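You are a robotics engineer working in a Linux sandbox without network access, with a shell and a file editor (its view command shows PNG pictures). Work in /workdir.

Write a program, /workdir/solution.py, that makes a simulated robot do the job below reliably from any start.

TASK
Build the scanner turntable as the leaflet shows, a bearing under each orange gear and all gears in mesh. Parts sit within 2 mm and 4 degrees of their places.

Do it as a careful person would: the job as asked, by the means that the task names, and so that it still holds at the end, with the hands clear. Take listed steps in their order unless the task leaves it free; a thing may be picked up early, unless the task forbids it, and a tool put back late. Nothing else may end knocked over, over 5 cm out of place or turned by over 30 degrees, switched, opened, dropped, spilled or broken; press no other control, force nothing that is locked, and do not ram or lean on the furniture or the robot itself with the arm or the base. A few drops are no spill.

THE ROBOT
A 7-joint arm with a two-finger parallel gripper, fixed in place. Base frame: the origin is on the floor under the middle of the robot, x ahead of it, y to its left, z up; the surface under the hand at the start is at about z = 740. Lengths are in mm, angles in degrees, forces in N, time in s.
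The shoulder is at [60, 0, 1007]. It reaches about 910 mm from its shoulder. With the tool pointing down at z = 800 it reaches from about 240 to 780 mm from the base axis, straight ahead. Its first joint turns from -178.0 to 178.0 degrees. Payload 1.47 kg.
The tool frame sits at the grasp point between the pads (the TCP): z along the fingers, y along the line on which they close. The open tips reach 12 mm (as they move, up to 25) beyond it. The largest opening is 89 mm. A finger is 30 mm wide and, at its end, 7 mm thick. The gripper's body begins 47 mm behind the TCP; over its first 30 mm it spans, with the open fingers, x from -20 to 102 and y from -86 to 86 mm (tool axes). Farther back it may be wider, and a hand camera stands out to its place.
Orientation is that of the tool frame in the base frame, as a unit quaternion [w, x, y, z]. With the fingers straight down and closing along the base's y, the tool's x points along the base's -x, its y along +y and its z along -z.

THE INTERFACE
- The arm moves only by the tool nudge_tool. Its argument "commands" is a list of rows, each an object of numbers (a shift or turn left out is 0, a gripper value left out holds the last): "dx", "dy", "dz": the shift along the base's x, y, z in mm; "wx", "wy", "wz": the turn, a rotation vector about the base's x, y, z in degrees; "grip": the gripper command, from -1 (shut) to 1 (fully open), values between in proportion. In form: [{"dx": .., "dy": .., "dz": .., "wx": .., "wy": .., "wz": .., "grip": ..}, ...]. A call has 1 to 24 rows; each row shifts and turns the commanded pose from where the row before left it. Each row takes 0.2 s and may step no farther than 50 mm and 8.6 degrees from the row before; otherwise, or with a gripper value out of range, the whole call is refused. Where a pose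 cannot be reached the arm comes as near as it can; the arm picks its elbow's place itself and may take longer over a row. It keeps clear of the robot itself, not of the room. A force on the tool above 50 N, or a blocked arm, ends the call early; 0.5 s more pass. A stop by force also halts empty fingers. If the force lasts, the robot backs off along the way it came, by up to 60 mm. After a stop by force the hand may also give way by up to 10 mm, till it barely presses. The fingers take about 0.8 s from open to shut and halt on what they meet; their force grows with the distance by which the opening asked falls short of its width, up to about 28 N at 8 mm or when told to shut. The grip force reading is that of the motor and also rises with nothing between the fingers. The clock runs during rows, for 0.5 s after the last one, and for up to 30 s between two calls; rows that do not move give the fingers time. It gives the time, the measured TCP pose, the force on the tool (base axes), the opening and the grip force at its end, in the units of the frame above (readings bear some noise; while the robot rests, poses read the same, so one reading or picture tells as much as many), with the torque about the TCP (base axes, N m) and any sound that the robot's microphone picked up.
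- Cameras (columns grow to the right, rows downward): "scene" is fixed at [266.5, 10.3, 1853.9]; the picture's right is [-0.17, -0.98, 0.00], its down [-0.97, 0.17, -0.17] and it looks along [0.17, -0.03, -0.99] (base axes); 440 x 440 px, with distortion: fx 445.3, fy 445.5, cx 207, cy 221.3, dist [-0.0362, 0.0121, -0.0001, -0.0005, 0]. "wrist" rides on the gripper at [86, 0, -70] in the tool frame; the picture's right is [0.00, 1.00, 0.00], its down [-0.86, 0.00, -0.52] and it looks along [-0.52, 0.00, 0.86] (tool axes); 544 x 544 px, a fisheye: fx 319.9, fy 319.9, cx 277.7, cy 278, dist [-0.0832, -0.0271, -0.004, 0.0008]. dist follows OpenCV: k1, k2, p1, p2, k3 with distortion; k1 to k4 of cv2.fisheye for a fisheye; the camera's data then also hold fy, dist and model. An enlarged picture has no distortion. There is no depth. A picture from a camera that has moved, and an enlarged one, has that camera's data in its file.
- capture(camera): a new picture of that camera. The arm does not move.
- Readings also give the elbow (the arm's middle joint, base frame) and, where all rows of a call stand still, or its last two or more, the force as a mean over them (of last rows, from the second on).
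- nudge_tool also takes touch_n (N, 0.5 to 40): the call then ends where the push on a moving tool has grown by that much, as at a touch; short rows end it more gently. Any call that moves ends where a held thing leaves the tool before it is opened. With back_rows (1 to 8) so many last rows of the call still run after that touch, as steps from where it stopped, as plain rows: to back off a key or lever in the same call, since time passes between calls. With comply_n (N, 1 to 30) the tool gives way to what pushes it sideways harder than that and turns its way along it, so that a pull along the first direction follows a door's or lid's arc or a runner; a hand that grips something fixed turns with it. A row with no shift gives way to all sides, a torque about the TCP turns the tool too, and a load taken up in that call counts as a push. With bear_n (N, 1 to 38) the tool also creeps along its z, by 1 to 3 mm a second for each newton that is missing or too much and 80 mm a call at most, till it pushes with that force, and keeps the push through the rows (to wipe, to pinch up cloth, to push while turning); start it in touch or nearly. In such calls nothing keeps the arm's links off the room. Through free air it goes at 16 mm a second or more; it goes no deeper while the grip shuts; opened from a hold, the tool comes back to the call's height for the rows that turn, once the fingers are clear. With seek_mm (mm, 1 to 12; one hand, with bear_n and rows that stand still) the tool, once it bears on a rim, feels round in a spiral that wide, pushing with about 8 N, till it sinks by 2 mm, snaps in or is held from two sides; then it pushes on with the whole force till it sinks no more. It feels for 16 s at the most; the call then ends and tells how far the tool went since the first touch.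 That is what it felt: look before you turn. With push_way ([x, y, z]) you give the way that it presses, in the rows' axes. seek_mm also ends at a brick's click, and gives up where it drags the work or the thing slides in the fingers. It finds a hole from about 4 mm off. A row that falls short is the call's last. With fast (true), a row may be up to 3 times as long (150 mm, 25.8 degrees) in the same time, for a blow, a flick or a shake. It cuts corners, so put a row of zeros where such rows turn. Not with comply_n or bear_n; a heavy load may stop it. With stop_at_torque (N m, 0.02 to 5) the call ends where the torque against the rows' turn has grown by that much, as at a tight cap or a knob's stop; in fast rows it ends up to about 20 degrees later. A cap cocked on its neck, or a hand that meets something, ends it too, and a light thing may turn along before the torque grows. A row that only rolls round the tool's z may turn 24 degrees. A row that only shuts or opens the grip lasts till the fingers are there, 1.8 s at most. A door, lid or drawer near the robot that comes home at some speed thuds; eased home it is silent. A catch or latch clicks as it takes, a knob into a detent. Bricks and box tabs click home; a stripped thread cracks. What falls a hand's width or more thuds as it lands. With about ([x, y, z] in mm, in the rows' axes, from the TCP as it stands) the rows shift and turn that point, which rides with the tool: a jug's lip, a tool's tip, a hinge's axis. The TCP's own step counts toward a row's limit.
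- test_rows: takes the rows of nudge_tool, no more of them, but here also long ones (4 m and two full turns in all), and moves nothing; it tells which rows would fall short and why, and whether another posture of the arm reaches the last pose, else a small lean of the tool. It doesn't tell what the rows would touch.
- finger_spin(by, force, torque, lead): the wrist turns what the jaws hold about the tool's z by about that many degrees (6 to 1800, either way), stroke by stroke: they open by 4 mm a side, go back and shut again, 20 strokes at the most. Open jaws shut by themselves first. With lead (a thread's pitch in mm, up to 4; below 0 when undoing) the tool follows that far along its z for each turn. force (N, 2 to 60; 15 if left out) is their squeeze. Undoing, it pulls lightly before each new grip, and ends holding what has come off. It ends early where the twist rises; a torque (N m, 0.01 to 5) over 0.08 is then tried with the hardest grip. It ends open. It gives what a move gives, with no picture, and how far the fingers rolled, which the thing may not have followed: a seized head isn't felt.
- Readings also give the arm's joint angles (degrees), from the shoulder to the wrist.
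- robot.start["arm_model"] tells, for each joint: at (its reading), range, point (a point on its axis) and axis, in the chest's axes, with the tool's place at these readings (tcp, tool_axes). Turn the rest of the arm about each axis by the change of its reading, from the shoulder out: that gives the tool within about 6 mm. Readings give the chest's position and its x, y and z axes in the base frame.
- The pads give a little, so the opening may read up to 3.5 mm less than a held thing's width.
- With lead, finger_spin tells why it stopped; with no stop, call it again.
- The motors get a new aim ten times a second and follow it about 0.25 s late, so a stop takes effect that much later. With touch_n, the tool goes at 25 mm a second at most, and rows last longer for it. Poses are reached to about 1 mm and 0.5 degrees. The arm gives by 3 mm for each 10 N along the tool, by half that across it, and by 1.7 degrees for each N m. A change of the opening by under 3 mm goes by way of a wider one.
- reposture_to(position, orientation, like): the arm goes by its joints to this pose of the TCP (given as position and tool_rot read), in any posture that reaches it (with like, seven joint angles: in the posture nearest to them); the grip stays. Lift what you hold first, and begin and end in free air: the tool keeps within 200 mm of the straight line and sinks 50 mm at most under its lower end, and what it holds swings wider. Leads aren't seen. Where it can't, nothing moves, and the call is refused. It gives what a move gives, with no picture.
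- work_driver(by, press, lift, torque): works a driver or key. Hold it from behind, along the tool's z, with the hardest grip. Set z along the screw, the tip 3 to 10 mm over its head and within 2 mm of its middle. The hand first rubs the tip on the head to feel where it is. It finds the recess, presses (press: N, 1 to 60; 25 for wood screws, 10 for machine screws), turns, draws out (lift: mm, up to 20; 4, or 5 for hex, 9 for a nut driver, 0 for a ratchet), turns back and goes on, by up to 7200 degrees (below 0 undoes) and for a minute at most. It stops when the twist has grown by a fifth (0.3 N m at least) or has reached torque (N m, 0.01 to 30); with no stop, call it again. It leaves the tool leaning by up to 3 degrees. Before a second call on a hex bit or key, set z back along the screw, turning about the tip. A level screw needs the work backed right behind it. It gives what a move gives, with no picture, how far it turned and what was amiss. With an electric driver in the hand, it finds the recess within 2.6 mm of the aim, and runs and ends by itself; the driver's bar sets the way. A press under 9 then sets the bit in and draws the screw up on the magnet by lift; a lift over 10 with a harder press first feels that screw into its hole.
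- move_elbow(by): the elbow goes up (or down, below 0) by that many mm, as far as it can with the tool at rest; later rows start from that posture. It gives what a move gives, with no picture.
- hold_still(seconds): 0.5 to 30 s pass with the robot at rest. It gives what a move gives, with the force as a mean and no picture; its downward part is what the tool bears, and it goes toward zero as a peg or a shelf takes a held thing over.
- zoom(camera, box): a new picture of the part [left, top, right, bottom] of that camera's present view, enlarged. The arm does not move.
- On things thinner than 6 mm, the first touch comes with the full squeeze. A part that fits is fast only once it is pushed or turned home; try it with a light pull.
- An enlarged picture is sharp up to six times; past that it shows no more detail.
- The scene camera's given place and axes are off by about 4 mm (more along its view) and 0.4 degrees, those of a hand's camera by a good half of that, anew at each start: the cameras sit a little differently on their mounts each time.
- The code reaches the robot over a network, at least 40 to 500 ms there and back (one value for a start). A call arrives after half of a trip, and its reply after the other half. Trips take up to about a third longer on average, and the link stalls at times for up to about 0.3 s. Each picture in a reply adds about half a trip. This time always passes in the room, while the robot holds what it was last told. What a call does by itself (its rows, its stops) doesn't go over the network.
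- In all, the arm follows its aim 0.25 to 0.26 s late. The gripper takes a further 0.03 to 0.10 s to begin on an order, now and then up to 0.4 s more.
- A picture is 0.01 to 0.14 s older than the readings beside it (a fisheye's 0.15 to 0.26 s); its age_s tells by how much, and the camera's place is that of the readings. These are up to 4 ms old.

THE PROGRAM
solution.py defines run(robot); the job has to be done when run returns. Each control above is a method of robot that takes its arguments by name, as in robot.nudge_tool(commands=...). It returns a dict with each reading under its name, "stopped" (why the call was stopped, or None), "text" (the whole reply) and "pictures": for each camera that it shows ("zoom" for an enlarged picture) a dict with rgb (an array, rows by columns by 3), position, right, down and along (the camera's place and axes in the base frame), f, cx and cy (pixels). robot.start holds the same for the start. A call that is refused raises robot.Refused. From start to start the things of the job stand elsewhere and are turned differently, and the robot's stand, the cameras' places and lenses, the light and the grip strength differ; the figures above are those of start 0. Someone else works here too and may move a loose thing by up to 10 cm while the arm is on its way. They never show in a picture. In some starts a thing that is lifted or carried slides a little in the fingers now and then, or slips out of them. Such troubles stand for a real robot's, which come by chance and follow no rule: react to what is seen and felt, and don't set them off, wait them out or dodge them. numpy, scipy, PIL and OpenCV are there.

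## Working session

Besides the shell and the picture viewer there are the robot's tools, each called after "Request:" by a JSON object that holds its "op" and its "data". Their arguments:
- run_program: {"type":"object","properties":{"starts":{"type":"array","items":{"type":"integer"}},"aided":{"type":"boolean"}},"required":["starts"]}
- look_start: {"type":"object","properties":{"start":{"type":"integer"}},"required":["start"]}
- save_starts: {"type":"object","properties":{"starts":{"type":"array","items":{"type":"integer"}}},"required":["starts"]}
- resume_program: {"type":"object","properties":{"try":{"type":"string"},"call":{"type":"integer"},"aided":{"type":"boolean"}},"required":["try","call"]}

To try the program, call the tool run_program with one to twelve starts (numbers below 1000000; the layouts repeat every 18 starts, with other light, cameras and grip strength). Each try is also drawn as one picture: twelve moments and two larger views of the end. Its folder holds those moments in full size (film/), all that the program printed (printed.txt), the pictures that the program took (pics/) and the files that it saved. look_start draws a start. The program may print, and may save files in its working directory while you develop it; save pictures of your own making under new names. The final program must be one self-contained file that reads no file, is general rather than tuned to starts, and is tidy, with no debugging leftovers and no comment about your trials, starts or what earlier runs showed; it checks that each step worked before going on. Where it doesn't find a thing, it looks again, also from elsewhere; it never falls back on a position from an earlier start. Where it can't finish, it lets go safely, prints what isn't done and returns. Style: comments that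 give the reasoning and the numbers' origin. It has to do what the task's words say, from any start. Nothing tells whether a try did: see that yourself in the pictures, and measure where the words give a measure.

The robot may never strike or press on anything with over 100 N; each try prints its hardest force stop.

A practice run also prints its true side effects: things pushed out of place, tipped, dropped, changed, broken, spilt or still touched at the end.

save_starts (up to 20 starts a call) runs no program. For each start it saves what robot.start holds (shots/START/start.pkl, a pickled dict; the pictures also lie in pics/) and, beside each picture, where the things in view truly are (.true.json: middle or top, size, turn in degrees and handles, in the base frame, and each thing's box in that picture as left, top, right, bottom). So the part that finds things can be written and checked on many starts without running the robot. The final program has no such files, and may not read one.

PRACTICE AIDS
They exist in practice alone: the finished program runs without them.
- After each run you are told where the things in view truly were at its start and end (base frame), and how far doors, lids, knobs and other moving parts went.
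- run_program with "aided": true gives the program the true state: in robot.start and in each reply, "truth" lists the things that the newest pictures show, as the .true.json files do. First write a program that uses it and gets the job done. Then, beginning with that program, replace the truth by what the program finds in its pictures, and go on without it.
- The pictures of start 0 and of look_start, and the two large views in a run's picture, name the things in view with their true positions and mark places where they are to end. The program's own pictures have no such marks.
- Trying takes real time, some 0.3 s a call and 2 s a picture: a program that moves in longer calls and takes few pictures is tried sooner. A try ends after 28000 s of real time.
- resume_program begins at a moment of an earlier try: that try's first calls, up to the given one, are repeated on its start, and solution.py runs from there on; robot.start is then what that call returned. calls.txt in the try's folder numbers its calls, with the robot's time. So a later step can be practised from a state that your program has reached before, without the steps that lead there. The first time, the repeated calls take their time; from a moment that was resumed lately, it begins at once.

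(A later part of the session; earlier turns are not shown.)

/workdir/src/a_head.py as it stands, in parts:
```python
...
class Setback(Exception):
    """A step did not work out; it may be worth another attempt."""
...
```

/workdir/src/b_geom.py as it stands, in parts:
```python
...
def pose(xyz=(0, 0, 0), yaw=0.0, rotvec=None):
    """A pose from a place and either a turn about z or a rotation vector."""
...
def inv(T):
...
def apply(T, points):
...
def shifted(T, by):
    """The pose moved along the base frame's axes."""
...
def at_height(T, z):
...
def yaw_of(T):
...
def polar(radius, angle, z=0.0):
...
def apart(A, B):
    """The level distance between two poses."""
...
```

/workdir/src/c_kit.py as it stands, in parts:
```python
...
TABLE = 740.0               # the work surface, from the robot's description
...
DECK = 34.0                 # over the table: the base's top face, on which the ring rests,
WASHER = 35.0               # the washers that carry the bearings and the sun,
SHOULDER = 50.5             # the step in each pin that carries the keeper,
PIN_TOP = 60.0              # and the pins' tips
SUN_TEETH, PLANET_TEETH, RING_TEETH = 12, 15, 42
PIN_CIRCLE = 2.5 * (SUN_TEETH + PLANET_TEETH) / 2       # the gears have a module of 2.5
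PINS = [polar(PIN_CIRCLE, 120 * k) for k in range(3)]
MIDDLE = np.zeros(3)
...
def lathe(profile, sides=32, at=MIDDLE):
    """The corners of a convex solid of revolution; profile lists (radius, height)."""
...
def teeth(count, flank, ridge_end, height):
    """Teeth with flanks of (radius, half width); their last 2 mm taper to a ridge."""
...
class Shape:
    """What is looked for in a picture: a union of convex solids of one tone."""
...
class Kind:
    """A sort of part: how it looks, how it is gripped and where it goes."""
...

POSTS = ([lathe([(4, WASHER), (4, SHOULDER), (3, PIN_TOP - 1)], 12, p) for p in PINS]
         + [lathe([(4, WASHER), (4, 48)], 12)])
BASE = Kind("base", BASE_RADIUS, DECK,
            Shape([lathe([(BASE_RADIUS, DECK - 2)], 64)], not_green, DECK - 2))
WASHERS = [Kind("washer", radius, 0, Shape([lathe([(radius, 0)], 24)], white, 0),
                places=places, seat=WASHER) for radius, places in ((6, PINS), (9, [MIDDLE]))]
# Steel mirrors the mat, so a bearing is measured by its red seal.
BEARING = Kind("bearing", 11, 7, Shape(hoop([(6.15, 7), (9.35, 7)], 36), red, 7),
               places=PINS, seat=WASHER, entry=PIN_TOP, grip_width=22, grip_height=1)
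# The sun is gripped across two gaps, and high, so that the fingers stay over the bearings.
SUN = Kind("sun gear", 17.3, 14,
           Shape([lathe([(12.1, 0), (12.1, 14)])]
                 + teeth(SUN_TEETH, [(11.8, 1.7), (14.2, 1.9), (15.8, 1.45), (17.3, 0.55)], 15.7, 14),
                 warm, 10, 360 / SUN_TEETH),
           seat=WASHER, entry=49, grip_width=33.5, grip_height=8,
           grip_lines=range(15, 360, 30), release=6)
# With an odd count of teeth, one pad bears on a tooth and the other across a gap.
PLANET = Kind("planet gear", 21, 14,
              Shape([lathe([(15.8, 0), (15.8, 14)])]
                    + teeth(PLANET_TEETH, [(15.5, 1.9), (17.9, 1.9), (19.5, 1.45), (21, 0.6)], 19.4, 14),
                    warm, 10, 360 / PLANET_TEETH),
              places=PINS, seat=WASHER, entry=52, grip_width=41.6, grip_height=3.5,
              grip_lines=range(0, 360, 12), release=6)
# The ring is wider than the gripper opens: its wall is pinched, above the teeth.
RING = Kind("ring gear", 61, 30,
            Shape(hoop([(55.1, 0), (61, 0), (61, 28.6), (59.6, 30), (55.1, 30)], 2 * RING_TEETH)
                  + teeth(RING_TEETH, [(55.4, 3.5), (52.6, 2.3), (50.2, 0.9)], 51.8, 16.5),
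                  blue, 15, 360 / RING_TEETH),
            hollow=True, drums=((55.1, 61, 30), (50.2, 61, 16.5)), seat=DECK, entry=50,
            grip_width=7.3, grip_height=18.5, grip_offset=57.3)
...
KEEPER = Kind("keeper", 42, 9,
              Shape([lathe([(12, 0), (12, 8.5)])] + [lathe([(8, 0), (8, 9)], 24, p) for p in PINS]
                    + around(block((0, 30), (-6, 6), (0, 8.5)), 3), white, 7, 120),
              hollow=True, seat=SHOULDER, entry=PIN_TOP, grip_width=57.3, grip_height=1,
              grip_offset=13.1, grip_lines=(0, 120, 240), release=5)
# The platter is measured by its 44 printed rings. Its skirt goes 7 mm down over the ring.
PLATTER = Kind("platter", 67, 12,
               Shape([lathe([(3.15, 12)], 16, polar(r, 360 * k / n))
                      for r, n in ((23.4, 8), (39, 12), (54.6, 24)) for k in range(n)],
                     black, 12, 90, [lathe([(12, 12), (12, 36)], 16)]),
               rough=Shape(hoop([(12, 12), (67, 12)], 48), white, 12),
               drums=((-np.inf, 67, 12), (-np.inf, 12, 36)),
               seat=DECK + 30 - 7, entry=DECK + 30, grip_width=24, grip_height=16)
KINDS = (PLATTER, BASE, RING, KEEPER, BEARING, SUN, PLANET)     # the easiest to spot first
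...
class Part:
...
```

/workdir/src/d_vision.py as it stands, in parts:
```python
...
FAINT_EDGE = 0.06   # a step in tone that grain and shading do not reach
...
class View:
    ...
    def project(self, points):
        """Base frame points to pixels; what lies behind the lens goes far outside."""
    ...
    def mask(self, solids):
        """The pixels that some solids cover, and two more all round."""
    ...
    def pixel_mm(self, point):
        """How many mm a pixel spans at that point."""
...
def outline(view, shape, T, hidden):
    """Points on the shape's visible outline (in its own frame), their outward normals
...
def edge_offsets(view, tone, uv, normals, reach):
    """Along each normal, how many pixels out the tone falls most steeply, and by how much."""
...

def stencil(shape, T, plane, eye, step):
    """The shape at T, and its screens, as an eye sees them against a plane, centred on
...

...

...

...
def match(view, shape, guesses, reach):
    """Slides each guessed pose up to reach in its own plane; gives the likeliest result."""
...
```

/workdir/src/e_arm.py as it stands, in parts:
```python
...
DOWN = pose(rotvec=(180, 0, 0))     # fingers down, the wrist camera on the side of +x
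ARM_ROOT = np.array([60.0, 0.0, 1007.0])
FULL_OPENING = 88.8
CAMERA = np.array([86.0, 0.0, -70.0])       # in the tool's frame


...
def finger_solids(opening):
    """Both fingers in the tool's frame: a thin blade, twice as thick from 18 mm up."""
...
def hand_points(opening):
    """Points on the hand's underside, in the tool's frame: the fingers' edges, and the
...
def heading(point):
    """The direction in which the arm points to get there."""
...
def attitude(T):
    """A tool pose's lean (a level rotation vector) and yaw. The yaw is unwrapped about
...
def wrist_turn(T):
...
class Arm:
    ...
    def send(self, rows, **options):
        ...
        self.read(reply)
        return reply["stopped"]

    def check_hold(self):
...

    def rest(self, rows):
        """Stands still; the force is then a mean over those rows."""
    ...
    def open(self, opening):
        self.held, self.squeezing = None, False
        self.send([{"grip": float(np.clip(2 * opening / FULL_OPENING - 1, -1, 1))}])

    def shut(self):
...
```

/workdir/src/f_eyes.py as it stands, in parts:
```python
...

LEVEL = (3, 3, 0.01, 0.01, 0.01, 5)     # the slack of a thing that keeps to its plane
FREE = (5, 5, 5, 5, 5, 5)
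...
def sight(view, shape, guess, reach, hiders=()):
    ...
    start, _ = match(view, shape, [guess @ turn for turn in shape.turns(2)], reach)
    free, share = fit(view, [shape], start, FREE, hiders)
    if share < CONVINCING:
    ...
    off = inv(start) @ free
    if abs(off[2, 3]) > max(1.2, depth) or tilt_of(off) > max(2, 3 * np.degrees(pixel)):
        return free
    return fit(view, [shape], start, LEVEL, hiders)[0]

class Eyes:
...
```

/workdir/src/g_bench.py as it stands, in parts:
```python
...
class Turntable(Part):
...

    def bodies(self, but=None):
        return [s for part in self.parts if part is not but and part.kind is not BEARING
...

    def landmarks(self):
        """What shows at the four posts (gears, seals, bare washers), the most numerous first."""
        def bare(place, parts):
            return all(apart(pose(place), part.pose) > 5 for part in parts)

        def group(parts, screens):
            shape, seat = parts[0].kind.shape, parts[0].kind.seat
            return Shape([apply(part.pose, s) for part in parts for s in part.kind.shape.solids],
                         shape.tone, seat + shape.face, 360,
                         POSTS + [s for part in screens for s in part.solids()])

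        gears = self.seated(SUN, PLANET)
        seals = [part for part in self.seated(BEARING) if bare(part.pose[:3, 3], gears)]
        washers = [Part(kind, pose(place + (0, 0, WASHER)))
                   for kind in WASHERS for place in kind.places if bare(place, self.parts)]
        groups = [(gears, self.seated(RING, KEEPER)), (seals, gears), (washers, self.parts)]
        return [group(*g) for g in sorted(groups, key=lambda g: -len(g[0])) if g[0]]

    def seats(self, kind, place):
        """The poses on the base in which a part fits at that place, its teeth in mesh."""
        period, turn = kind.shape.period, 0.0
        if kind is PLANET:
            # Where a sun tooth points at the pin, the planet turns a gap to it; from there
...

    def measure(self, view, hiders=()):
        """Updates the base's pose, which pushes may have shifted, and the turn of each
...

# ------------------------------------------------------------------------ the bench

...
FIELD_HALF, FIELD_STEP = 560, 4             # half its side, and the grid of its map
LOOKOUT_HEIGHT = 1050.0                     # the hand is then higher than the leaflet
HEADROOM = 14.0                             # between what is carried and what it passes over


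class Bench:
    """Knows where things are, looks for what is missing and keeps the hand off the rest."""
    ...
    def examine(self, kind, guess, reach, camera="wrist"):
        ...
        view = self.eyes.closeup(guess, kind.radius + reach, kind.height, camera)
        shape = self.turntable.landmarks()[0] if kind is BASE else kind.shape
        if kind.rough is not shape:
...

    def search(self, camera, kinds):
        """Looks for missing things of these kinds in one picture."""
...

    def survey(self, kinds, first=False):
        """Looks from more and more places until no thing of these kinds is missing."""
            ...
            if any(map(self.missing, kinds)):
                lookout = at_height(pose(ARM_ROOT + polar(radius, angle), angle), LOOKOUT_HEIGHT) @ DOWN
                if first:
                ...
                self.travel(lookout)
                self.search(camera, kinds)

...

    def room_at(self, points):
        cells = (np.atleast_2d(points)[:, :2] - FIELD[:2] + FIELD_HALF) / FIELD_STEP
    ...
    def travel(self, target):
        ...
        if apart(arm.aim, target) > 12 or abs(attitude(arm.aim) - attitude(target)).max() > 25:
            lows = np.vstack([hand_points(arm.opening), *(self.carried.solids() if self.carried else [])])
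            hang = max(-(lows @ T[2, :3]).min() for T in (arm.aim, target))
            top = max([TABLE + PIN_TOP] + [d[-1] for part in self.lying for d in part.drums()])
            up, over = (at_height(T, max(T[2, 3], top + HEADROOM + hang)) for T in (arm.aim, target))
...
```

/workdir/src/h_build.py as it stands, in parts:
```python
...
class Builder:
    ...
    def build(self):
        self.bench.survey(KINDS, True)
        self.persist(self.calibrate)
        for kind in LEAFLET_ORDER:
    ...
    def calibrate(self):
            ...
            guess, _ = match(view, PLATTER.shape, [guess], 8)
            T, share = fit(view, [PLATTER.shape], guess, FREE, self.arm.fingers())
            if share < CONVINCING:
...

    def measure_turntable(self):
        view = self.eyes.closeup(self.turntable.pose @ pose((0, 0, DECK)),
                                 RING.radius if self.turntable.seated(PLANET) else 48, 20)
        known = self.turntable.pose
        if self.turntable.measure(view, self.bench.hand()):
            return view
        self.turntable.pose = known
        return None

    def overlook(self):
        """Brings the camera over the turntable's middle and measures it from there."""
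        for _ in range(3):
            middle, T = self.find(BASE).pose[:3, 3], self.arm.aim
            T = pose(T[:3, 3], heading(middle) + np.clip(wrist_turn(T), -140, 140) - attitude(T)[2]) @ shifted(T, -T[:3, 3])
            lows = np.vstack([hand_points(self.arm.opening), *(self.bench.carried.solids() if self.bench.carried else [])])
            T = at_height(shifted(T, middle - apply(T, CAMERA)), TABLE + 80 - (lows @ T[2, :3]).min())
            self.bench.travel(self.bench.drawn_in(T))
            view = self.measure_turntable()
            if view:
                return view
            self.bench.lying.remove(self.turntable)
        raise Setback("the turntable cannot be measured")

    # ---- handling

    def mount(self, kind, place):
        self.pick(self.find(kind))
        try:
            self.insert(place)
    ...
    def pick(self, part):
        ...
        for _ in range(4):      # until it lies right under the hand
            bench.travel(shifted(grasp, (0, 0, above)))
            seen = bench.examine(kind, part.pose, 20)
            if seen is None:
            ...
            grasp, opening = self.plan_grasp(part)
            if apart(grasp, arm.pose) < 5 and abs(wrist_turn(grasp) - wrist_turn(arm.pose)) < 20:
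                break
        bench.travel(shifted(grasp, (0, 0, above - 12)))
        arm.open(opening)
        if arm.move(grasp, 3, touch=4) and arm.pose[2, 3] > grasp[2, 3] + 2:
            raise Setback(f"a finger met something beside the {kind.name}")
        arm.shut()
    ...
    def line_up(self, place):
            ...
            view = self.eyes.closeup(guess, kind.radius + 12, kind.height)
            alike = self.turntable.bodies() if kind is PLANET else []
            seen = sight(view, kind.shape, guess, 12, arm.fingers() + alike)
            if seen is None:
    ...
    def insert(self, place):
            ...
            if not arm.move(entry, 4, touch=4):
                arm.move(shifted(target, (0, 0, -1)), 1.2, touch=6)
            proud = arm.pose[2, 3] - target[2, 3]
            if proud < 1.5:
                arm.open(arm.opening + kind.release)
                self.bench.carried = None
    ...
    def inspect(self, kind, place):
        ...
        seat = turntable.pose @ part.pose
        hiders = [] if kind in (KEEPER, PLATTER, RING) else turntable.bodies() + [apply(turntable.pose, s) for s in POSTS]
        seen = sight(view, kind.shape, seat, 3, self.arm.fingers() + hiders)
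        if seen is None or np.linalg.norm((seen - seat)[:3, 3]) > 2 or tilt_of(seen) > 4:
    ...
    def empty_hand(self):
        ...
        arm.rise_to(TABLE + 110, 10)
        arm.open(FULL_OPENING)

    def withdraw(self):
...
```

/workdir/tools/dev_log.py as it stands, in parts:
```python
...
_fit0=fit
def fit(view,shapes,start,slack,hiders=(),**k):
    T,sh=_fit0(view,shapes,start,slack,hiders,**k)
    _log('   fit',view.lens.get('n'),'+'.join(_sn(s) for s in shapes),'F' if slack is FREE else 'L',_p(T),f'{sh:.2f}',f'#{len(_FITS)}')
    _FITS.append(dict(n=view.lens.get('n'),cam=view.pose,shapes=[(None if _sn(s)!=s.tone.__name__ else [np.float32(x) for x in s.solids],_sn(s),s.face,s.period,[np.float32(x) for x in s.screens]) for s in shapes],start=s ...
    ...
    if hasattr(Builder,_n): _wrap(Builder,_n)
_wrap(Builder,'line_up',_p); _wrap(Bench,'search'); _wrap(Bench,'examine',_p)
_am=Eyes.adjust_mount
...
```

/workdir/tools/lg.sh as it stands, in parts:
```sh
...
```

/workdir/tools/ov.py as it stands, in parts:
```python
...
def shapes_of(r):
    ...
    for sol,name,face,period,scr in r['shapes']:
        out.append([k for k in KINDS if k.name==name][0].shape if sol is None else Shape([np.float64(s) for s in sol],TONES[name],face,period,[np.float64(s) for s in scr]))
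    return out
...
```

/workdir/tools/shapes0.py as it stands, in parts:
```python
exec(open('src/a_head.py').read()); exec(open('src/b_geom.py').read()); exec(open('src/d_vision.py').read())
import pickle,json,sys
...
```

View /workdir/view/m.png

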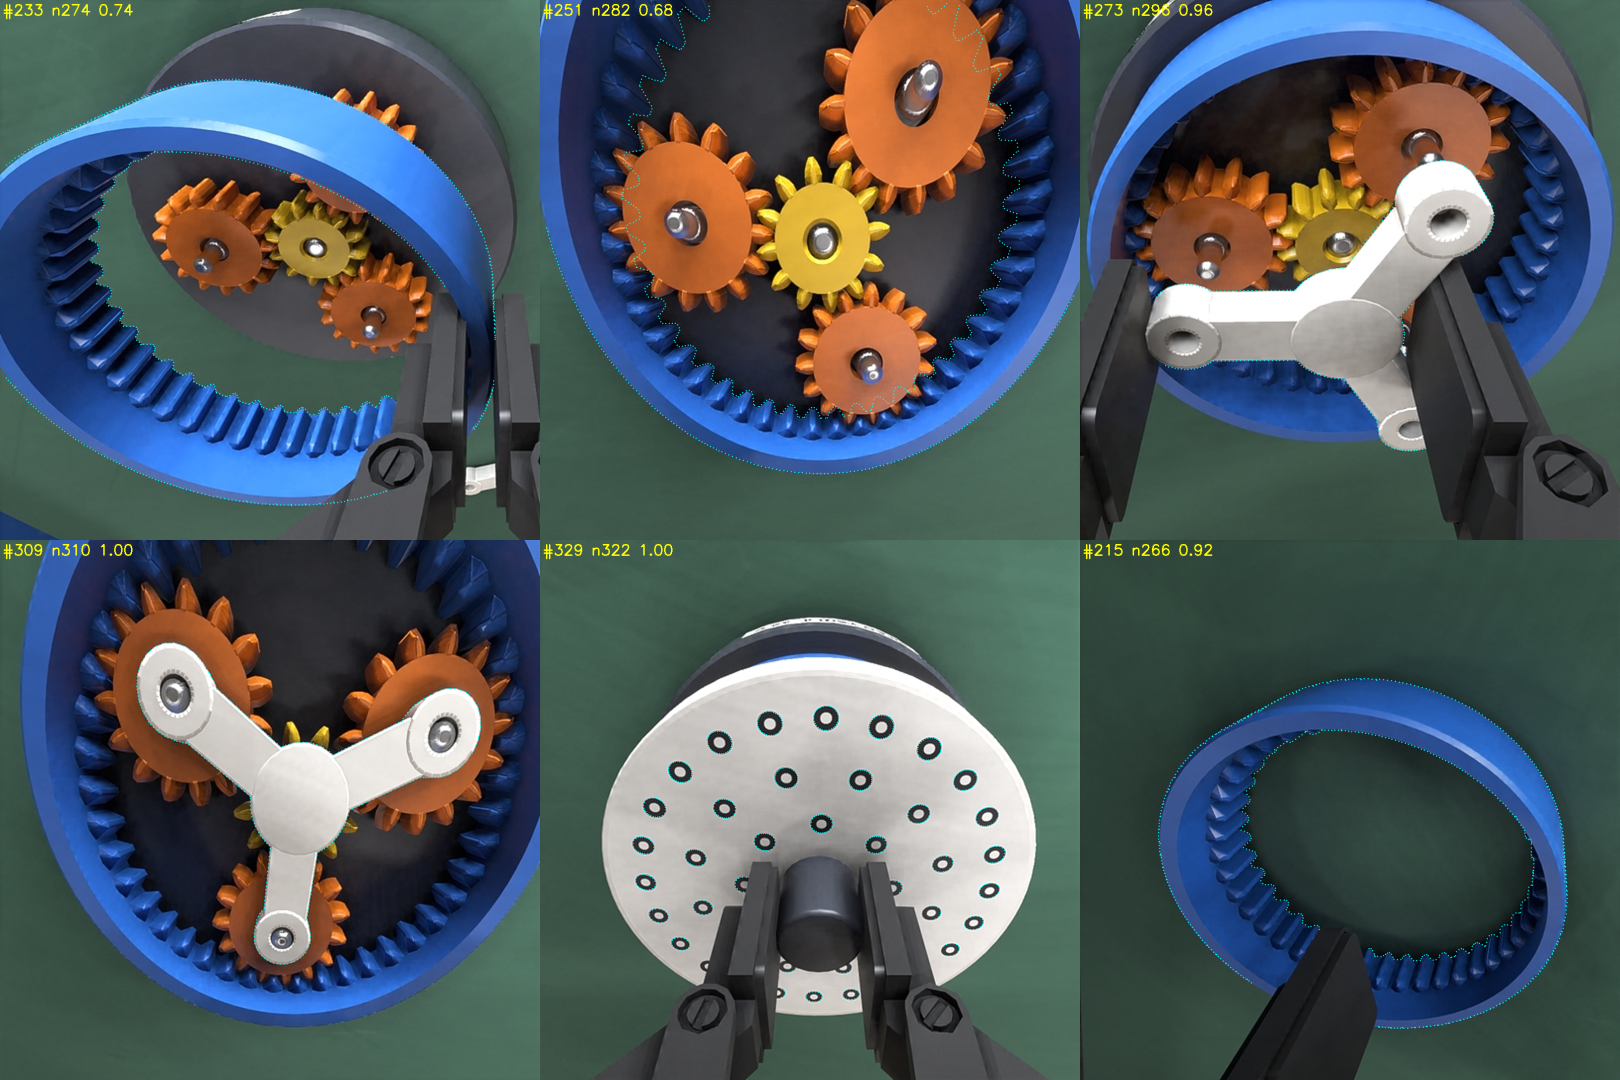

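```bash
cd /workdir && python3 - <<'E'
def sub(p,*pairs):
    s=open(p).read()
    for a,b in pairs:
        if isinstance(a,tuple):
            i=s.index(a[0]); j=s.index(a[1],i); s=s[:i]+b+s[j:]
        else:
            assert s.count(a)==1,(p,a,s.count(a)); s=s.replace(a,b)
    open(p,'w').write(s)
open('tools/sub.py','w').write('''def sub(p,*pairs):
    p='/workdir/src/'+p if '/' not in p else p
    s=open(p).read()
    for a,b in pairs:
        if isinstance(a,tuple):
            i=s.index(a[0]); j=s.index(a[1],i); s=s[:i]+b+s[j:]
        else:
            assert s.count(a)==1,(p,a,s.count(a)); s=s.replace(a,b)
    open(p,'w').write(s)
''')
sub('src/c_kit.py',
(('WASHER = 35.0','SUN_TEETH, PLANET'),'''WASHER = 35.5               # the washers that carry the bearings,
GEAR_LEVEL = 36.0           # the underside of sun and planets,
SHOULDER = 50.0             # the step in each pin that carries the keeper,
PIN_TOP = 60.0              # and the pins' tips
MODULE = 2.5                # a gear's pitch diameter for each of its teeth
'''),
('PIN_CIRCLE = 2.5 * (SUN_TEETH + PLANET_TEETH) / 2       # the gears have a module of 2.5','PIN_CIRCLE = MODULE * (SUN_TEETH + PLANET_TEETH) / 2'),
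('''POSTS = (''','''def spur_gear(count):
    """Sun and planets have the same tooth, given here from the pitch circle."""
    pitch = MODULE * count / 2
    flank = [(pitch + r, w) for r, w in ((-3.25, 2.25), (-0.85, 2.1), (0.7, 1.6), (2.25, 0.62))]
    return Shape([lathe([(pitch - 2.95, 0), (pitch - 2.95, 14)], 48)]
                 + teeth(count, flank, pitch + 0.55, 14), warm, 10, 360 / count)


POSTS = ('''),
(('WASHERS = [','# Steel mirrors'),'''WASHERS = [Kind("washer", r, 0, Shape([lathe([(r, 0)], 24)], white, 0), places=places, seat=seat)
           for r, places, seat in ((6, PINS, WASHER), (9, [MIDDLE], GEAR_LEVEL))]
'''),
(('SUN = Kind(','# With an odd'),'''SUN = Kind("sun gear", 17.3, 14, spur_gear(SUN_TEETH), seat=GEAR_LEVEL, entry=49,
           grip_width=33.5, grip_height=8, grip_lines=range(15, 360, 30), release=6)
'''),
(('PLANET = Kind(','# The ring is wider'),'''PLANET = Kind("planet gear", 21, 14, spur_gear(PLANET_TEETH), places=PINS, seat=GEAR_LEVEL,
              entry=52, grip_width=41.6, grip_height=3.5, grip_lines=range(0, 360, 12), release=6)
'''),
('goes 7 mm down','goes 8 mm down'),('DECK + 30 - 7','DECK + 30 - 8'))
sub('src/d_vision.py',
(('def fit(','def stencil('),'''def fit(view, shape, start, slack, hiders=(), reaches=(2.5, 1.5, 1.0, 0.6, 0.6)):
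    """Fits a shape's outline to the edges in a picture, searched within shrinking reaches.

    slack is how far the pose may stray from start: three shifts and three turns in its
    own axes. hiders are solids in front of it, in the base frame. Gives the pose and the
    share of the outline that then lies on an edge of the right colour."""
    slack = np.array([*slack, 0.7])     # the seventh unknown: blur widens an outline by ~0.7 px
    hidden = view.mask([*hiders, *(apply(start, s) for s in shape.screens)])
    pixel = view.pixel_mm(start[:3, 3])
    x, share = np.zeros(7), 0.0

    def moved(x):
        return start @ pose(x[:3], rotvec=x[3:6])

    for reach in np.maximum(np.divide(reaches, pixel), 2.5):
        points, normals, length = outline(view, shape, moved(x), hidden)
        if len(points) < 12:
            return start, 0.0
        uv = view.project(apply(moved(x), points))
        miss, fall = edge_offsets(view, shape.tone, uv + x[6] * normals, normals, reach)
        slope = np.ones((len(uv), 7))
        for k in range(6):
            nudged = view.project(apply(moved(x + 0.01 * np.eye(7)[k]), points))
            slope[:, k] = np.sum((nudged - uv) * normals, axis=1) / 0.01
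        clear = np.clip(fall / max(0.5 * np.percentile(fall, 70), FAINT_EDGE), 0, 1) ** 2
        step = np.zeros(7)
        for _ in range(4):              # reweighted, so that stray edges lose their say
            w = clear * length / 4 / (1 + ((miss - slope @ step) / (0.3 * reach)) ** 2) ** 2
            step = np.linalg.solve((slope.T * w) @ slope + np.diag(slack ** -2.0),
                                   (slope.T * w) @ miss - x / slack ** 2)
        # Less outline than the shape is wide proves little, however well it fits.
        agreed = np.sum(length * clear * (abs(miss) < max(1.2, 0.35 / pixel)))
        x, share = x + step, agreed / max(np.sum(length), 2 * shape.extent / pixel)
    return moved(x), share


'''))
sub('src/f_eyes.py',
('fit(view, [shape], start, FREE','fit(view, shape, start, FREE'),('fit(view, [shape], start, LEVEL','fit(view, shape, start, LEVEL'),
('max(1.2, depth)','max(0.8, depth)'),('(3, 3, 0.01, 0.01, 0.01, 5)     #','(3, 3, 1e-3, 1e-3, 1e-3, 5)     #'))
sub('src/e_arm.py',
('''    def rest(self, rows):''','''    def feel_in(self):
        """Bears down lightly and circles until the held part sinks in as far as it will.
        Friction holds a part on a chamfer that a straight push would have to force."""
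        self.send([{}] * 6, bear_n=8, seek_mm=3, push_way=[0, 0, -1])
        self.aim = self.pose
        self.check_hold()

    def rest(self, rows):'''),
('''        self.held, self.squeezing = None, False
        self.send([{"grip": float(np.clip(2 * opening / FULL_OPENING - 1, -1, 1))}])
''','''        if self.squeezing or abs(opening - self.opening) > 2:
            self.held, self.squeezing = None, False
            self.send([{"grip": float(np.clip(2 * opening / FULL_OPENING - 1, -1, 1))}])
'''),
('CAMERA = np.array([86.0, 0.0, -70.0])       # in the tool\'s frame\n',''))
sub('src/g_bench.py',
(('    def bodies(self','    def seats('),'''    def landmarks(self):
        """What shows at the four posts (a gear, a bearing or the bare washer), and the keeper."""
        stack = [Part(kind, pose(place + (0, 0, kind.seat))) for kind in WASHERS
                 for place in kind.places] + self.seated(BEARING, SUN, PLANET)
        return [*{tuple(part.pose[:2, 3]): part for part in stack}.values(), *self.seated(KEEPER)]

    def screens(self, *parts):
        """The solids that may hide some of these parts, in the turntable's frame."""
        top = parts[0].kind.seat + parts[0].kind.height
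        return POSTS + [s for other in self.parts for s in other.solids()
                        if other not in parts and other.kind.seat + other.kind.height >= top]

    def pattern(self):
        """The commonest sort of landmark as one shape, which tells the turntable's turn."""
        marks = self.landmarks()
        parts = max(([part for part in marks if part.kind.shape.tone is tone]
                     for tone in (warm, red, white)), key=len)
        kind = parts[0].kind
        return Shape([apply(part.pose, s) for part in parts for s in part.kind.shape.solids],
                     kind.shape.tone, kind.seat + kind.shape.face, 360, self.screens(*parts))

'''),
(('    def measure(self','# ------------------------------------------------------------------------ the bench'),'''    def measure(self, view, guess, hiders):
        """The pose near guess that agrees best with the landmarks, or None if fewer than
        two show. Also notes how far each gear has turned."""
        rows, misses = [(0, 0, 15)], [0]    # the turn's prior: a degree counts as 0.25 mm
        for part in self.landmarks():
            shape, expected = part.kind.shape, guess @ part.pose
            screens = [*hiders, *(apply(guess, s) for s in self.screens(part))]
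            turns = shape.turns(3) if part.kind in (SUN, PLANET) else [np.eye(4)]
            T, share = max((fit(view, shape, expected @ turn, LEVEL, screens) for turn in turns),
                           key=lambda found: found[1])
            if share > CONVINCING:
                trust = 0.4 if part.kind is PLANET else 1   # it has 0.5 mm of play on its bearing
                for point in PINS if part.kind is KEEPER else [MIDDLE]:
                    x, y, _ = apply(part.pose, point)
                    rows += [(trust, 0, -trust * y), (0, trust, trust * x)]
                    misses += list(trust * (apply(inv(guess) @ T, point)[:2] - (x, y)))
                if part.kind in (SUN, PLANET):
                    part.pose = pose(part.pose[:3, 3], yaw_of(inv(guess) @ T))
        (x, y, turn), *_ = np.linalg.lstsq(np.array(rows, float), misses, rcond=None)
        agreed = len(rows) >= 5 and abs(np.dot(rows, (x, y, turn)) - misses).max() < 1
        return guess @ pose((x, y, 0), np.degrees(turn)) if agreed else None


'''),
(('        shape = self.turntable.landmarks()[0]','    def search('),'''        hiders = self.hand() if camera == "wrist" else []
        if kind in (BASE, PLATTER):     # first the disc, then what is on it
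            guess, reach = match(view, kind.rough, [guess], reach)[0], 10
        if kind is BASE:
            pattern = self.turntable.pattern()
            guess, _ = match(view, pattern, [guess @ turn for turn in pattern.turns(2)], reach)
            return self.turntable.measure(view, guess, hiders)
        return sight(view, kind.shape, guess, reach, hiders)

'''),
('    def survey(self, kinds, first=False):','    def survey(self, kinds):'),
(('                lookout = at_height','                self.search(camera, kinds)'),'''                self.travel(lookout(radius, angle))
'''),
('''LOOKOUT_HEIGHT = 1050.0                     # the hand is then higher than the leaflet
''',''),
('''class Bench:''','''def lookout(radius, angle):
    """A tool pose for looking round, higher than the leaflet's 265 mm."""
    return at_height(pose(ARM_ROOT + polar(radius, angle), angle), TABLE + 310) @ DOWN


class Bench:'''),
('''    def room_at(self''','''    def hang(self, T):
        """How far the fingers and what they hold reach below the TCP in that pose."""
        solids = finger_solids(self.arm.opening) + (self.carried.solids() if self.carried else [])
        return float(-(np.vstack(solids) @ T[2, :3]).min())

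    def room_at(self'''),
(('            lows = np.vstack([hand_points(arm','            top = max('),'''            hang = max(self.hang(arm.aim), self.hang(target))
'''))
sub('src/h_build.py',
('        self.bench.survey(KINDS, True)\n','        self.arm.unwind(lookout(450, 5))\n        self.bench.survey(KINDS)\n'),
('fit(view, [PLATTER.shape], guess','fit(view, PLATTER.shape, guess'),
(('    def measure_turntable','    # ---- handling'),'''    def measure_turntable(self):
        """Measures it afresh, as pushes shift it; gives the picture, or None if it isn't there."""
        turntable = self.turntable
        radius = RING.radius + 3 if turntable.seated(PLANET) else PIN_CIRCLE + 15
        view = self.eyes.closeup(turntable.pose @ pose((0, 0, DECK)), radius, PIN_TOP - DECK)
        seen = turntable.measure(view, turntable.pose, self.bench.hand())
        if seen is None:
            return None
        turntable.pose = seen
        return view

    def overlook(self):
        """Brings the camera over the turntable and measures it from there."""
        # The camera stands 86 mm out from the TCP. It has to see past a carried part,
        # which is kept low; with an empty hand it can stand back.
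        out, height = (95, 80) if self.bench.carried else (60, 120)
        for _ in range(3):
            middle, aim = self.find(BASE).pose[:3, 3], self.arm.aim
            T = pose(yaw=heading(middle) + np.clip(wrist_turn(aim), -100, 100) - attitude(aim)[2]) @ aim
            T = shifted(T, middle - apply(T, (out, 0, -70)))
            self.bench.travel(self.bench.drawn_in(at_height(T, TABLE + height + self.bench.hang(T))))
            view = self.measure_turntable()
            if view:
                return view
            self.bench.lying.remove(self.turntable)
        raise Setback("the turntable cannot be measured")

'''),
('''            bench.travel(shifted(grasp, (0, 0, above)))
''','''            arm.open(opening)
            bench.travel(shifted(grasp, (0, 0, above)))
'''),
('apart(grasp, arm.pose) < 5','apart(grasp, arm.pose) < 10'),
('            alike = self.turntable.bodies() if kind is PLANET else []\n','''            alike = [s for other in self.turntable.parts if other.kind.shape.tone is warm is kind.shape.tone
                     for s in other.solids(self.turntable.pose)]
'''),
('''                arm.move(shifted(target, (0, 0, -1)), 1.2, touch=6)
''','''                arm.move(shifted(target, (0, 0, -1)), 1.2, touch=6)
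                if arm.pose[2, 3] > target[2, 3] + 1.5:
                    arm.feel_in()
'''),
('        hiders = [] if kind in (KEEPER, PLATTER, RING) else turntable.bodies() + [apply(turntable.pose, s) for s in POSTS]\n','''        hiders = [apply(turntable.pose, s) for s in turntable.screens(part)] if kind.seat < SHOULDER else []
        if kind is RING:
            hiders += [s for planet in turntable.seated(PLANET) for s in planet.solids(turntable.pose)]
'''),
('        arm.open(FULL_OPENING)\n',''))
sub('tools/dev_log.py',
('''def fit(view,shapes,start,slack,hiders=(),**k):
    T,sh=_fit0(view,shapes,start,slack,hiders,**k)
''','''def fit(view,shape,start,slack,hiders=(),*a,**k):
    T,sh=_fit0(view,shape,start,slack,hiders,*a,**k); shapes=[shape]
'''),
("_wrap(Builder,'line_up',_p);","_wrap(Builder,'line_up',_p); _wrap(Turntable,'measure',_p);"),
("            return r\n        return g","""            if s.start.get('truth') and n=='nudge_tool' and 55<r['width']<65 and r['position'][2]<860:
                for t in s._r.capture(camera='wrist')['truth']:
                    if t['name'] in('turntable base','ring gear','gear keeper'): _log('      TRUE',t['name'],t['centre'],t['yaw'],t['tilt'])
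                _N[0]+=1
            return r
        return g"""))
sub('tools/ov.py',("[k for k in KINDS if k.name==name]","[k for k in KINDS if k.name==name]"))
E
bash tools/build.sh tools/dev_log.py
```

```text
(no output)
```

Request:
{"op": "run_program", "data": {"starts": [0,3,15,16], "aided": true}}

```text
start 0: the program ran to its end; ended at 124 s after 85 calls; force stops 0; side effects: none; picture: runs/014_start0/film.png
truly, at the start (base frame, mm): turntable base middle [569.0, 20.0, 770.0], turned 88.0 degrees; ball bearing middle [507.0, 290.0, 743.0], turned 14.0 degrees; planet gear middle [308.0, -276.0, 747.0], turned -132.0 degrees; ball bearing middle [511.0, -325.0, 743.0], turned 72.0 degrees; planet gear middle [524.0, -244.0, 747.0], turned 104.0 degrees; ball bearing middle [425.0, -25.0, 743.0], turned -30.0 degrees; planet gear middle [499.0, -124.0, 747.0], turned 174.0 degrees; sun gear middle [416.0, 179.0, 747.0], turned 13.0 degrees; ring gear middle [676.0, 279.0, 755.0], turned 176.0 degrees; gear keeper middle [362.0, 63.0, 744.0], turned -13.0 degrees; turntable platter middle [658.0, -235.0, 758.0], turned 20.0 degrees
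truly, at the end (base frame, mm): turntable base middle [569.0, 20.0, 770.0], turned 88.0 degrees; ball bearing middle [535.0, 21.0, 779.0], turned -22.0 degrees; planet gear middle [308.0, -276.0, 747.0], turned -132.0 degrees; ball bearing middle [616.0, 21.0, 777.0], turned 139.0 degrees; planet gear middle [524.0, -244.0, 747.0], turned 104.0 degrees; ball bearing middle [587.0, 49.0, 779.0], turned -17.0 degrees; planet gear middle [499.0, -124.0, 747.0], turned 174.0 degrees; sun gear middle [416.0, 179.0, 747.0], turned 13.0 degrees; ring gear middle [676.0, 279.0, 755.0], turned 176.0 degrees; gear keeper middle [362.0, 63.0, 744.0], turned -13.0 degrees; turntable platter middle [658.0, -235.0, 758.0], turned 20.0 degrees; leaflet middle [859.0, -30.0, 873.0], turned -90.0 degrees
Looking where it fell: the part slipped out of the fingers.
Trying again: the bearing is not in its seat.
Trying again: the bearing is not where it was.
Trying again: the hand cannot get at the bearing.
Trying again: the hand cannot get at the bearing.
Trying again: the hand cannot get at the bearing.
Trying again: the hand cannot get at the bearing.
Trying again: the hand cannot get at the bearing.
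Stopped: the hand cannot get at the bearing.
Not done: bearing, sun gear, planet gear, planet gear, planet gear, ring gear, keeper, platter.
calls 85 t 124.2 cpu 11

start 3: the program ran to its end; ended at 369 s after 261 calls; force stops 0; side effects: none; picture: runs/014_start3/film.png
truly, at the start (base frame, mm): turntable base middle [622.0, 71.0, 770.0], turned -97.0 degrees; ball bearing middle [470.0, 154.0, 743.0], turned 135.0 degrees; planet gear middle [565.0, 206.0, 747.0], turned -29.0 degrees; ball bearing middle [505.0, 311.0, 743.0], turned 177.0 degrees; planet gear middle [363.0, -129.0, 747.0], turned -8.0 degrees; ball bearing middle [742.0, 75.0, 743.0], turned 0.0 degrees; planet gear middle [523.0, -230.0, 747.0], turned -83.0 degrees; sun gear middle [351.0, 56.0, 747.0], turned 97.0 degrees; ring gear middle [665.0, 334.0, 755.0], turned -105.0 degrees; gear keeper middle [523.0, 397.0, 744.0], turned 176.0 degrees; turntable platter middle [650.0, -127.0, 758.0], turned 24.0 degrees; leaflet middle [869.0, 60.0, 873.0], turned -89.0 degrees
truly, at the end (base frame, mm): turntable base middle [608.0, 59.0, 770.0], turned -101.0 degrees; turntable platter middle [609.0, 58.0, 814.0], turned 44.0 degrees; leaflet middle [869.0, 60.0, 873.0], turned -89.0 degrees; magnifying glass middle [820.0, -270.0, 749.0], turned 176.0 degrees
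The turntable is built.
calls 261 t 369.1 cpu 18

start 15: the program ran to its end; ended at 330 s after 226 calls; force stops 0; side effects: none; picture: runs/014_start15/film.png
truly, at the start (base frame, mm): turntable base middle [666.0, 45.0, 770.0], turned -6.0 degrees; ball bearing middle [430.0, 50.0, 743.0], turned 75.0 degrees; planet gear middle [529.0, -75.0, 747.0], turned -137.0 degrees; ball bearing middle [633.0, 239.0, 743.0], turned 146.0 degrees; planet gear middle [519.0, 13.0, 747.0], turned 87.0 degrees; ball bearing middle [576.0, 158.0, 743.0], turned 130.0 degrees; planet gear middle [567.0, -233.0, 747.0], turned 176.0 degrees; sun gear middle [527.0, 101.0, 747.0], turned -114.0 degrees; ring gear middle [594.0, 362.0, 755.0], turned 36.0 degrees; gear keeper middle [494.0, 208.0, 744.0], turned 139.0 degrees; turntable platter middle [700.0, -140.0, 758.0], turned 6.0 degrees
truly, at the end (base frame, mm): turntable base middle [663.0, 47.0, 770.0], turned -7.0 degrees; ball bearing middle [690.0, 26.0, 779.0], turned 75.0 degrees; planet gear middle [529.0, -75.0, 747.0], turned -137.0 degrees; ball bearing middle [667.0, 80.0, 779.0], turned 134.0 degrees; planet gear middle [522.0, 16.0, 747.0], turned 88.0 degrees; ball bearing middle [632.0, 33.0, 779.0], turned 112.0 degrees; planet gear middle [567.0, -233.0, 747.0], turned 176.0 degrees; sun gear middle [663.0, 46.0, 783.0], turned -142.0 degrees; ring gear middle [594.0, 362.0, 755.0], turned 36.0 degrees; gear keeper middle [494.0, 208.0, 744.0], turned 139.0 degrees; turntable platter middle [700.0, -140.0, 758.0], turned 6.0 degrees; leaflet middle [923.0, 60.0, 873.0], turned -92.0 degrees; stepper driver middle [566.0, -369.0, 756.0], turned -93.0 degrees; stepper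 driver middle [614.0, -370.0, 756.0], turned -86.0 degrees
Trying again: the planet gear cannot be made out in the fingers.
Trying again: the planet gear cannot be made out in the fingers.
Trying again: the planet gear cannot be made out in the fingers.
Trying again: the planet gear cannot be made out in the fingers.
Trying again: the planet gear cannot be made out in the fingers.
Stopped: the planet gear cannot be made out in the fingers.
Not done: planet gear, planet gear, planet gear, ring gear, keeper, platter.
calls 226 t 330.0 cpu 10

start 16: the program ran to its end; ended at 487 s after 336 calls; force stops 0; side effects: none; picture: runs/014_start16/film.png
truly, at the start (base frame, mm): turntable base middle [663.0, 94.0, 770.0], turned -88.0 degrees; ball bearing middle [801.0, 275.0, 743.0], turned 10.0 degrees; planet gear middle [536.0, 136.0, 747.0], turned 170.0 degrees; ball bearing middle [476.0, 69.0, 743.0], turned -63.0 degrees; planet gear middle [537.0, -29.0, 747.0], turned 115.0 degrees; ball bearing middle [571.0, 205.0, 743.0], turned -132.0 degrees; planet gear middle [558.0, -190.0, 747.0], turned -28.0 degrees; sun gear middle [471.0, 166.0, 747.0], turned 57.0 degrees; ring gear middle [640.0, 444.0, 755.0], turned 175.0 degrees; gear keeper middle [707.0, 254.0, 744.0], turned 12.0 degrees; turntable platter middle [690.0, -106.0, 758.0], turned 6.0 degrees
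truly, at the end (base frame, mm): turntable base middle [651.0, 92.0, 770.0], turned -102.0 degrees; ball bearing middle [640.0, 124.0, 779.0], turned -7.0 degrees; planet gear middle [628.0, 66.0, 783.0], turned -160.0 degrees; ball bearing middle [628.0, 67.0, 779.0], turned -85.0 degrees; planet gear middle [640.0, 124.0, 783.0], turned 57.0 degrees; ball bearing middle [684.0, 85.0, 779.0], turned -159.0 degrees; planet gear middle [565.0, -187.0, 747.0], turned -28.0 degrees; sun gear middle [651.0, 92.0, 783.0], turned -6.0 degrees; ring gear middle [640.0, 444.0, 755.0], turned 175.0 degrees; gear keeper middle [707.0, 254.0, 744.0], turned 12.0 degrees; turntable platter middle [690.0, -106.0, 758.0], turned 6.0 degrees; stepper driver middle [616.0, -319.0, 756.0], turned -93.0 degrees; stepper driver middle [664.0, -320.0, 756.0], turned -86.0 degrees; antistatic pad middle [640.0, -350.0, 742.0], turned -90.0 degrees; stepper driver middle [618.0, -378.0, 756.0], turned -96.0 degrees; fan bridge middle [765.0, -330.0, 747.0], turned -87.0 degrees
Trying again: the arm did not get there (out of reach).
Trying again: the arm did not get there (out of reach).
Trying again: no base is to be seen.
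Trying again: no base is to be seen.
Trying again: no base is to be seen.
Stopped: no base is to be seen.
Not done: planet gear, planet gear, planet gear, ring gear, keeper, platter.
calls 336 t 487.4 cpu 50
```

```bash
cd /workdir; grep -B3 -A3 'TRUE turntable base' runs/014_start3/log.txt | grep -E 'TRUE turntable|nudge' | tail -16 | cut -c1-130; echo; tools/lg.sh 014_start0 58 75 'nudge|PRINT'; echo; tools/lg.sh 014_start16 0 400 'PRINT|t6|touch_n.: 6|bear_n|< measure' | head -60
```

```text
[219   322]    nudge 3  [605.4, 57.5, 836.2] F [0.6, -0.5, -0.7] M [0.0, 0.01, 0.01] w 57.2 j7 60.0  
[219   322]       TRUE turntable base [613.0, 68.0, 770.0] -101.0 0
[223   324]    nudge 3  [606.4, 56.3, 829.6] F [-0.2, -0.5, 0.2] M [-0.01, 0.02, 0.03] w 57.2 j7 60.2  
[223   324]       TRUE turntable base [613.0, 68.0, 770.0] -101.0 0
[225   325]    nudge 2 {'touch_n': 4} [606.2, 56.5, 824.8] F [0.3, 0.6, -1.4] M [-0.03, 0.01, -0.04] w 57.2 j7 60.4  
[225   325]       TRUE turntable base [613.0, 68.0, 770.0] -101.0 0
[227   328]    nudge 12 {'touch_n': 6} [606.2, 57.7, 820.9] F [-0.3, 0.8, 0.0] M [0.01, 0.0, -0.03] w 57.2 j7 60.7 stopped in row 
[227   328]       TRUE turntable base [613.0, 68.0, 770.0] -101.0 0
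[229   329]    nudge 3  [606.2, 57.7, 821.0] F [-0.6, -0.6, 0.2] M [0.0, 0.01, -0.01] w 57.2 j7 60.7  
[229   329]       TRUE turntable base [613.0, 68.0, 770.0] -101.0 0
[231   332]    nudge 6 {'bear_n': 8, 'seek_mm': 3, 'push_way': [0, 0, -1]} [604.8, 57.8, 812.1] F [0.3, 0.3, 1.4] M [0.02, 0.04, 0
[231   332]       TRUE turntable base [613.0, 68.0, 770.0] -101.0 0
[233   334]    nudge 1  [605.6, 58.7, 812.0] F [1.6, 2.2, -0.5] M [0.0, -0.05, 0.0] w 61.6 j7 61.3  
[233   334]       TRUE turntable base [613.0, 68.0, 770.0] -101.0 0
[235   336]    nudge 4  [606.2, 57.7, 850.0] F [0.2, -1.0, 0.1] M [0.0, -0.01, 0.0] w 61.9 j7 59.2  
[235   336]       TRUE turntable base [608.0, 59.0, 770.0] -101.0 0

[ 58 77] nudge 3 [588.3, 49.2, 834.6] F [-0.2, 0.4, -0.8] w 22.1 j7 1.7 
[ 59 78] nudge 2 t4 [588.1, 49.1, 829.4] F [0.4, -0.5, -0.3] w 22.1 j7 1.9 
[ 60 84] nudge 24 t6 [588.1, 49.2, 802.2] F [-0.9, -0.2, 3.2] w 22.1 j7 3.2 
[ 61 85] nudge 1 [588.0, 49.1, 801.1] F [0.2, -0.3, 0.0] w 30.1 j7 3.2 
[ 62 87] nudge 5 [587.7, 49.3, 850.2] F [-0.5, -0.5, 0.2] w 30.1 j7 0.8 
[ 63 89] nudge 6 [510.1, 8.7, 885.6] F [0.1, 0.6, 0.3] w 30.1 j7 -7.8 
[ 64 89] PRINT The bearing is in its place.
[ 65 90] nudge 1 [510.1, 8.7, 885.4] F [1.0, -0.5, -0.1] w 38.0 j7 -7.8 
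[ 66 93] nudge 10 [512.9, 296.9, 837.7] F [-0.7, -0.7, 0.6] w 38.0 j7 8.0 
[ 67 94] nudge 4 [511.3, 295.9, 791.7] F [0.4, -1.6, 0.4] w 38.0 j7 10.4 
[ 69 96] nudge 3 [508.1, 290.4, 779.8] F [-0.3, 0.6, -0.3] w 38.0 j7 10.8 
[ 70 98] nudge 5 t4 [507.4, 290.8, 765.9] F [0.2, -1.0, -1.1] w 38.0 j7 11.6 
[ 71 99] nudge 1 [507.3, 290.7, 766.0] F [-1.1, -0.2, 0.0] w 22.0 j7 11.6 
[ 72 101] nudge 3 [507.4, 290.6, 838.6] F [-0.4, 0.1, -0.7] w 22.0 j7 7.0 
[ 73 104] nudge 12 [535.9, 21.7, 839.9] F [1.3, -0.2, -0.4] w 22.0 j7 6.2 

[ 5 7] < measure (673.44,91.38,740.00) y-118.3 t0.0
[ 40 55] < measure None
[ 42 57] < measure None
[ 44 57] < measure (664.29,93.69,740.00) y-118.4 t0.0
[ 46 60] < measure (664.16,93.88,740.00) y-118.3 t0.0
[ 51 69] nudge 24 t6 [648.2, 64.6, 802.1] F [-0.3, -0.3, 2.2] w 21.1 j7 20.3 
[ 55 73] < measure (663.99,93.41,740.00) y-118.4 t0.0
[ 55 73] PRINT The bearing is in its place.
[ 65 86] < measure None
[ 67 88] < measure (664.44,93.89,740.00) y-118.3 t0.0
[ 72 98] nudge 24 t6 [696.9, 95.2, 801.4] F [-3.0, -2.3, 2.3] w 22.1 j7 8.1 
[ 76 103] < measure (664.42,93.96,740.00) y-118.2 t0.0
[ 76 103] PRINT The bearing is in its place.
[ 86 116] < measure (664.64,93.95,740.00) y-118.3 t0.0
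[ 90 124] nudge 24 t6 [644.5, 122.9, 805.4] F [-1.4, -0.7, 3.7] w 21.6 j7 14.6 
[ 94 128] < measure (664.76,93.72,740.00) y-118.3 t0.0
[ 94 128] PRINT The bearing is in its place.
[104 141] < measure (664.09,93.99,740.00) y-118.2 t0.0
[107 144] < measure (664.18,93.95,740.00) y-118.3 t0.0
[111 150] nudge 14 t6 [664.6, 93.7, 808.9] F [-1.0, -0.8, 2.3] w 33.6 j7 41.0 
[115 154] < measure (663.30,92.65,740.00) y-118.8 t0.0
[115 154] PRINT The sun gear is in its place.
[129 167] < measure (663.13,92.38,740.00) y-118.8 t0.0
[133 174] nudge 17 t6 [646.2, 63.3, 807.3] F [0.3, 0.1, -0.8] w 41.5 j7 -28.7 stopped in row 17
[135 186] nudge 6 {'bear_n': 8, 'seek_mm': 3, 'push_way': [0, 0, -1]} [638.5, 61.5, 803.4] F [4.8, -9.1, 9.0] w 41.5 j7 -27.6 
[137 189] PRINT Trying again: the arm did not get there (out of reach).
[153 203] < measure None
[155 205] < measure None
[157 205] < measure (655.44,90.41,740.00) y113.9 t0.0
[159 208] < measure (655.79,90.27,740.00) y113.9 t0.0
[164 218] nudge 17 t6 [642.3, 121.2, 807.6] F [-0.9, 0.0, 0.1] w 41.5 j7 63.9 stopped in row 16
[166 236] nudge 6 {'bear_n': 8, 'seek_mm': 3, 'push_way': [0, 0, -1]} [641.1, 122.3, 803.0] F [-0.8, 6.2, 6.9] w 41.5 j7 63.4 
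[168 239] PRINT Trying again: the arm did not get there (out of reach).
[187 258] < measure None
[189 260] < measure None
[191 260] < measure None
[192 260] < measure None
[195 268] < measure None
[196 268] < measure None
[199 275] < measure None
[200 275] < measure None
[203 280] < measure None
[204 280] < measure None
[209 293] < measure None
[210 293] < measure None
[213 298] < measure None
[213 298] PRINT Trying again: no base is to be seen.
[234 326] < measure None
[235 326] < measure None
[238 332] < measure None
[239 332] < measure None
[242 338] < measure None
[243 338] < measure None
[248 350] < measure None
[249 350] < measure None
[252 357] < measure None
[252 357] PRINT Trying again: no base is to be seen.
[273 384] < measure None
[274 384] < measure None
[277 391] < measure None
```

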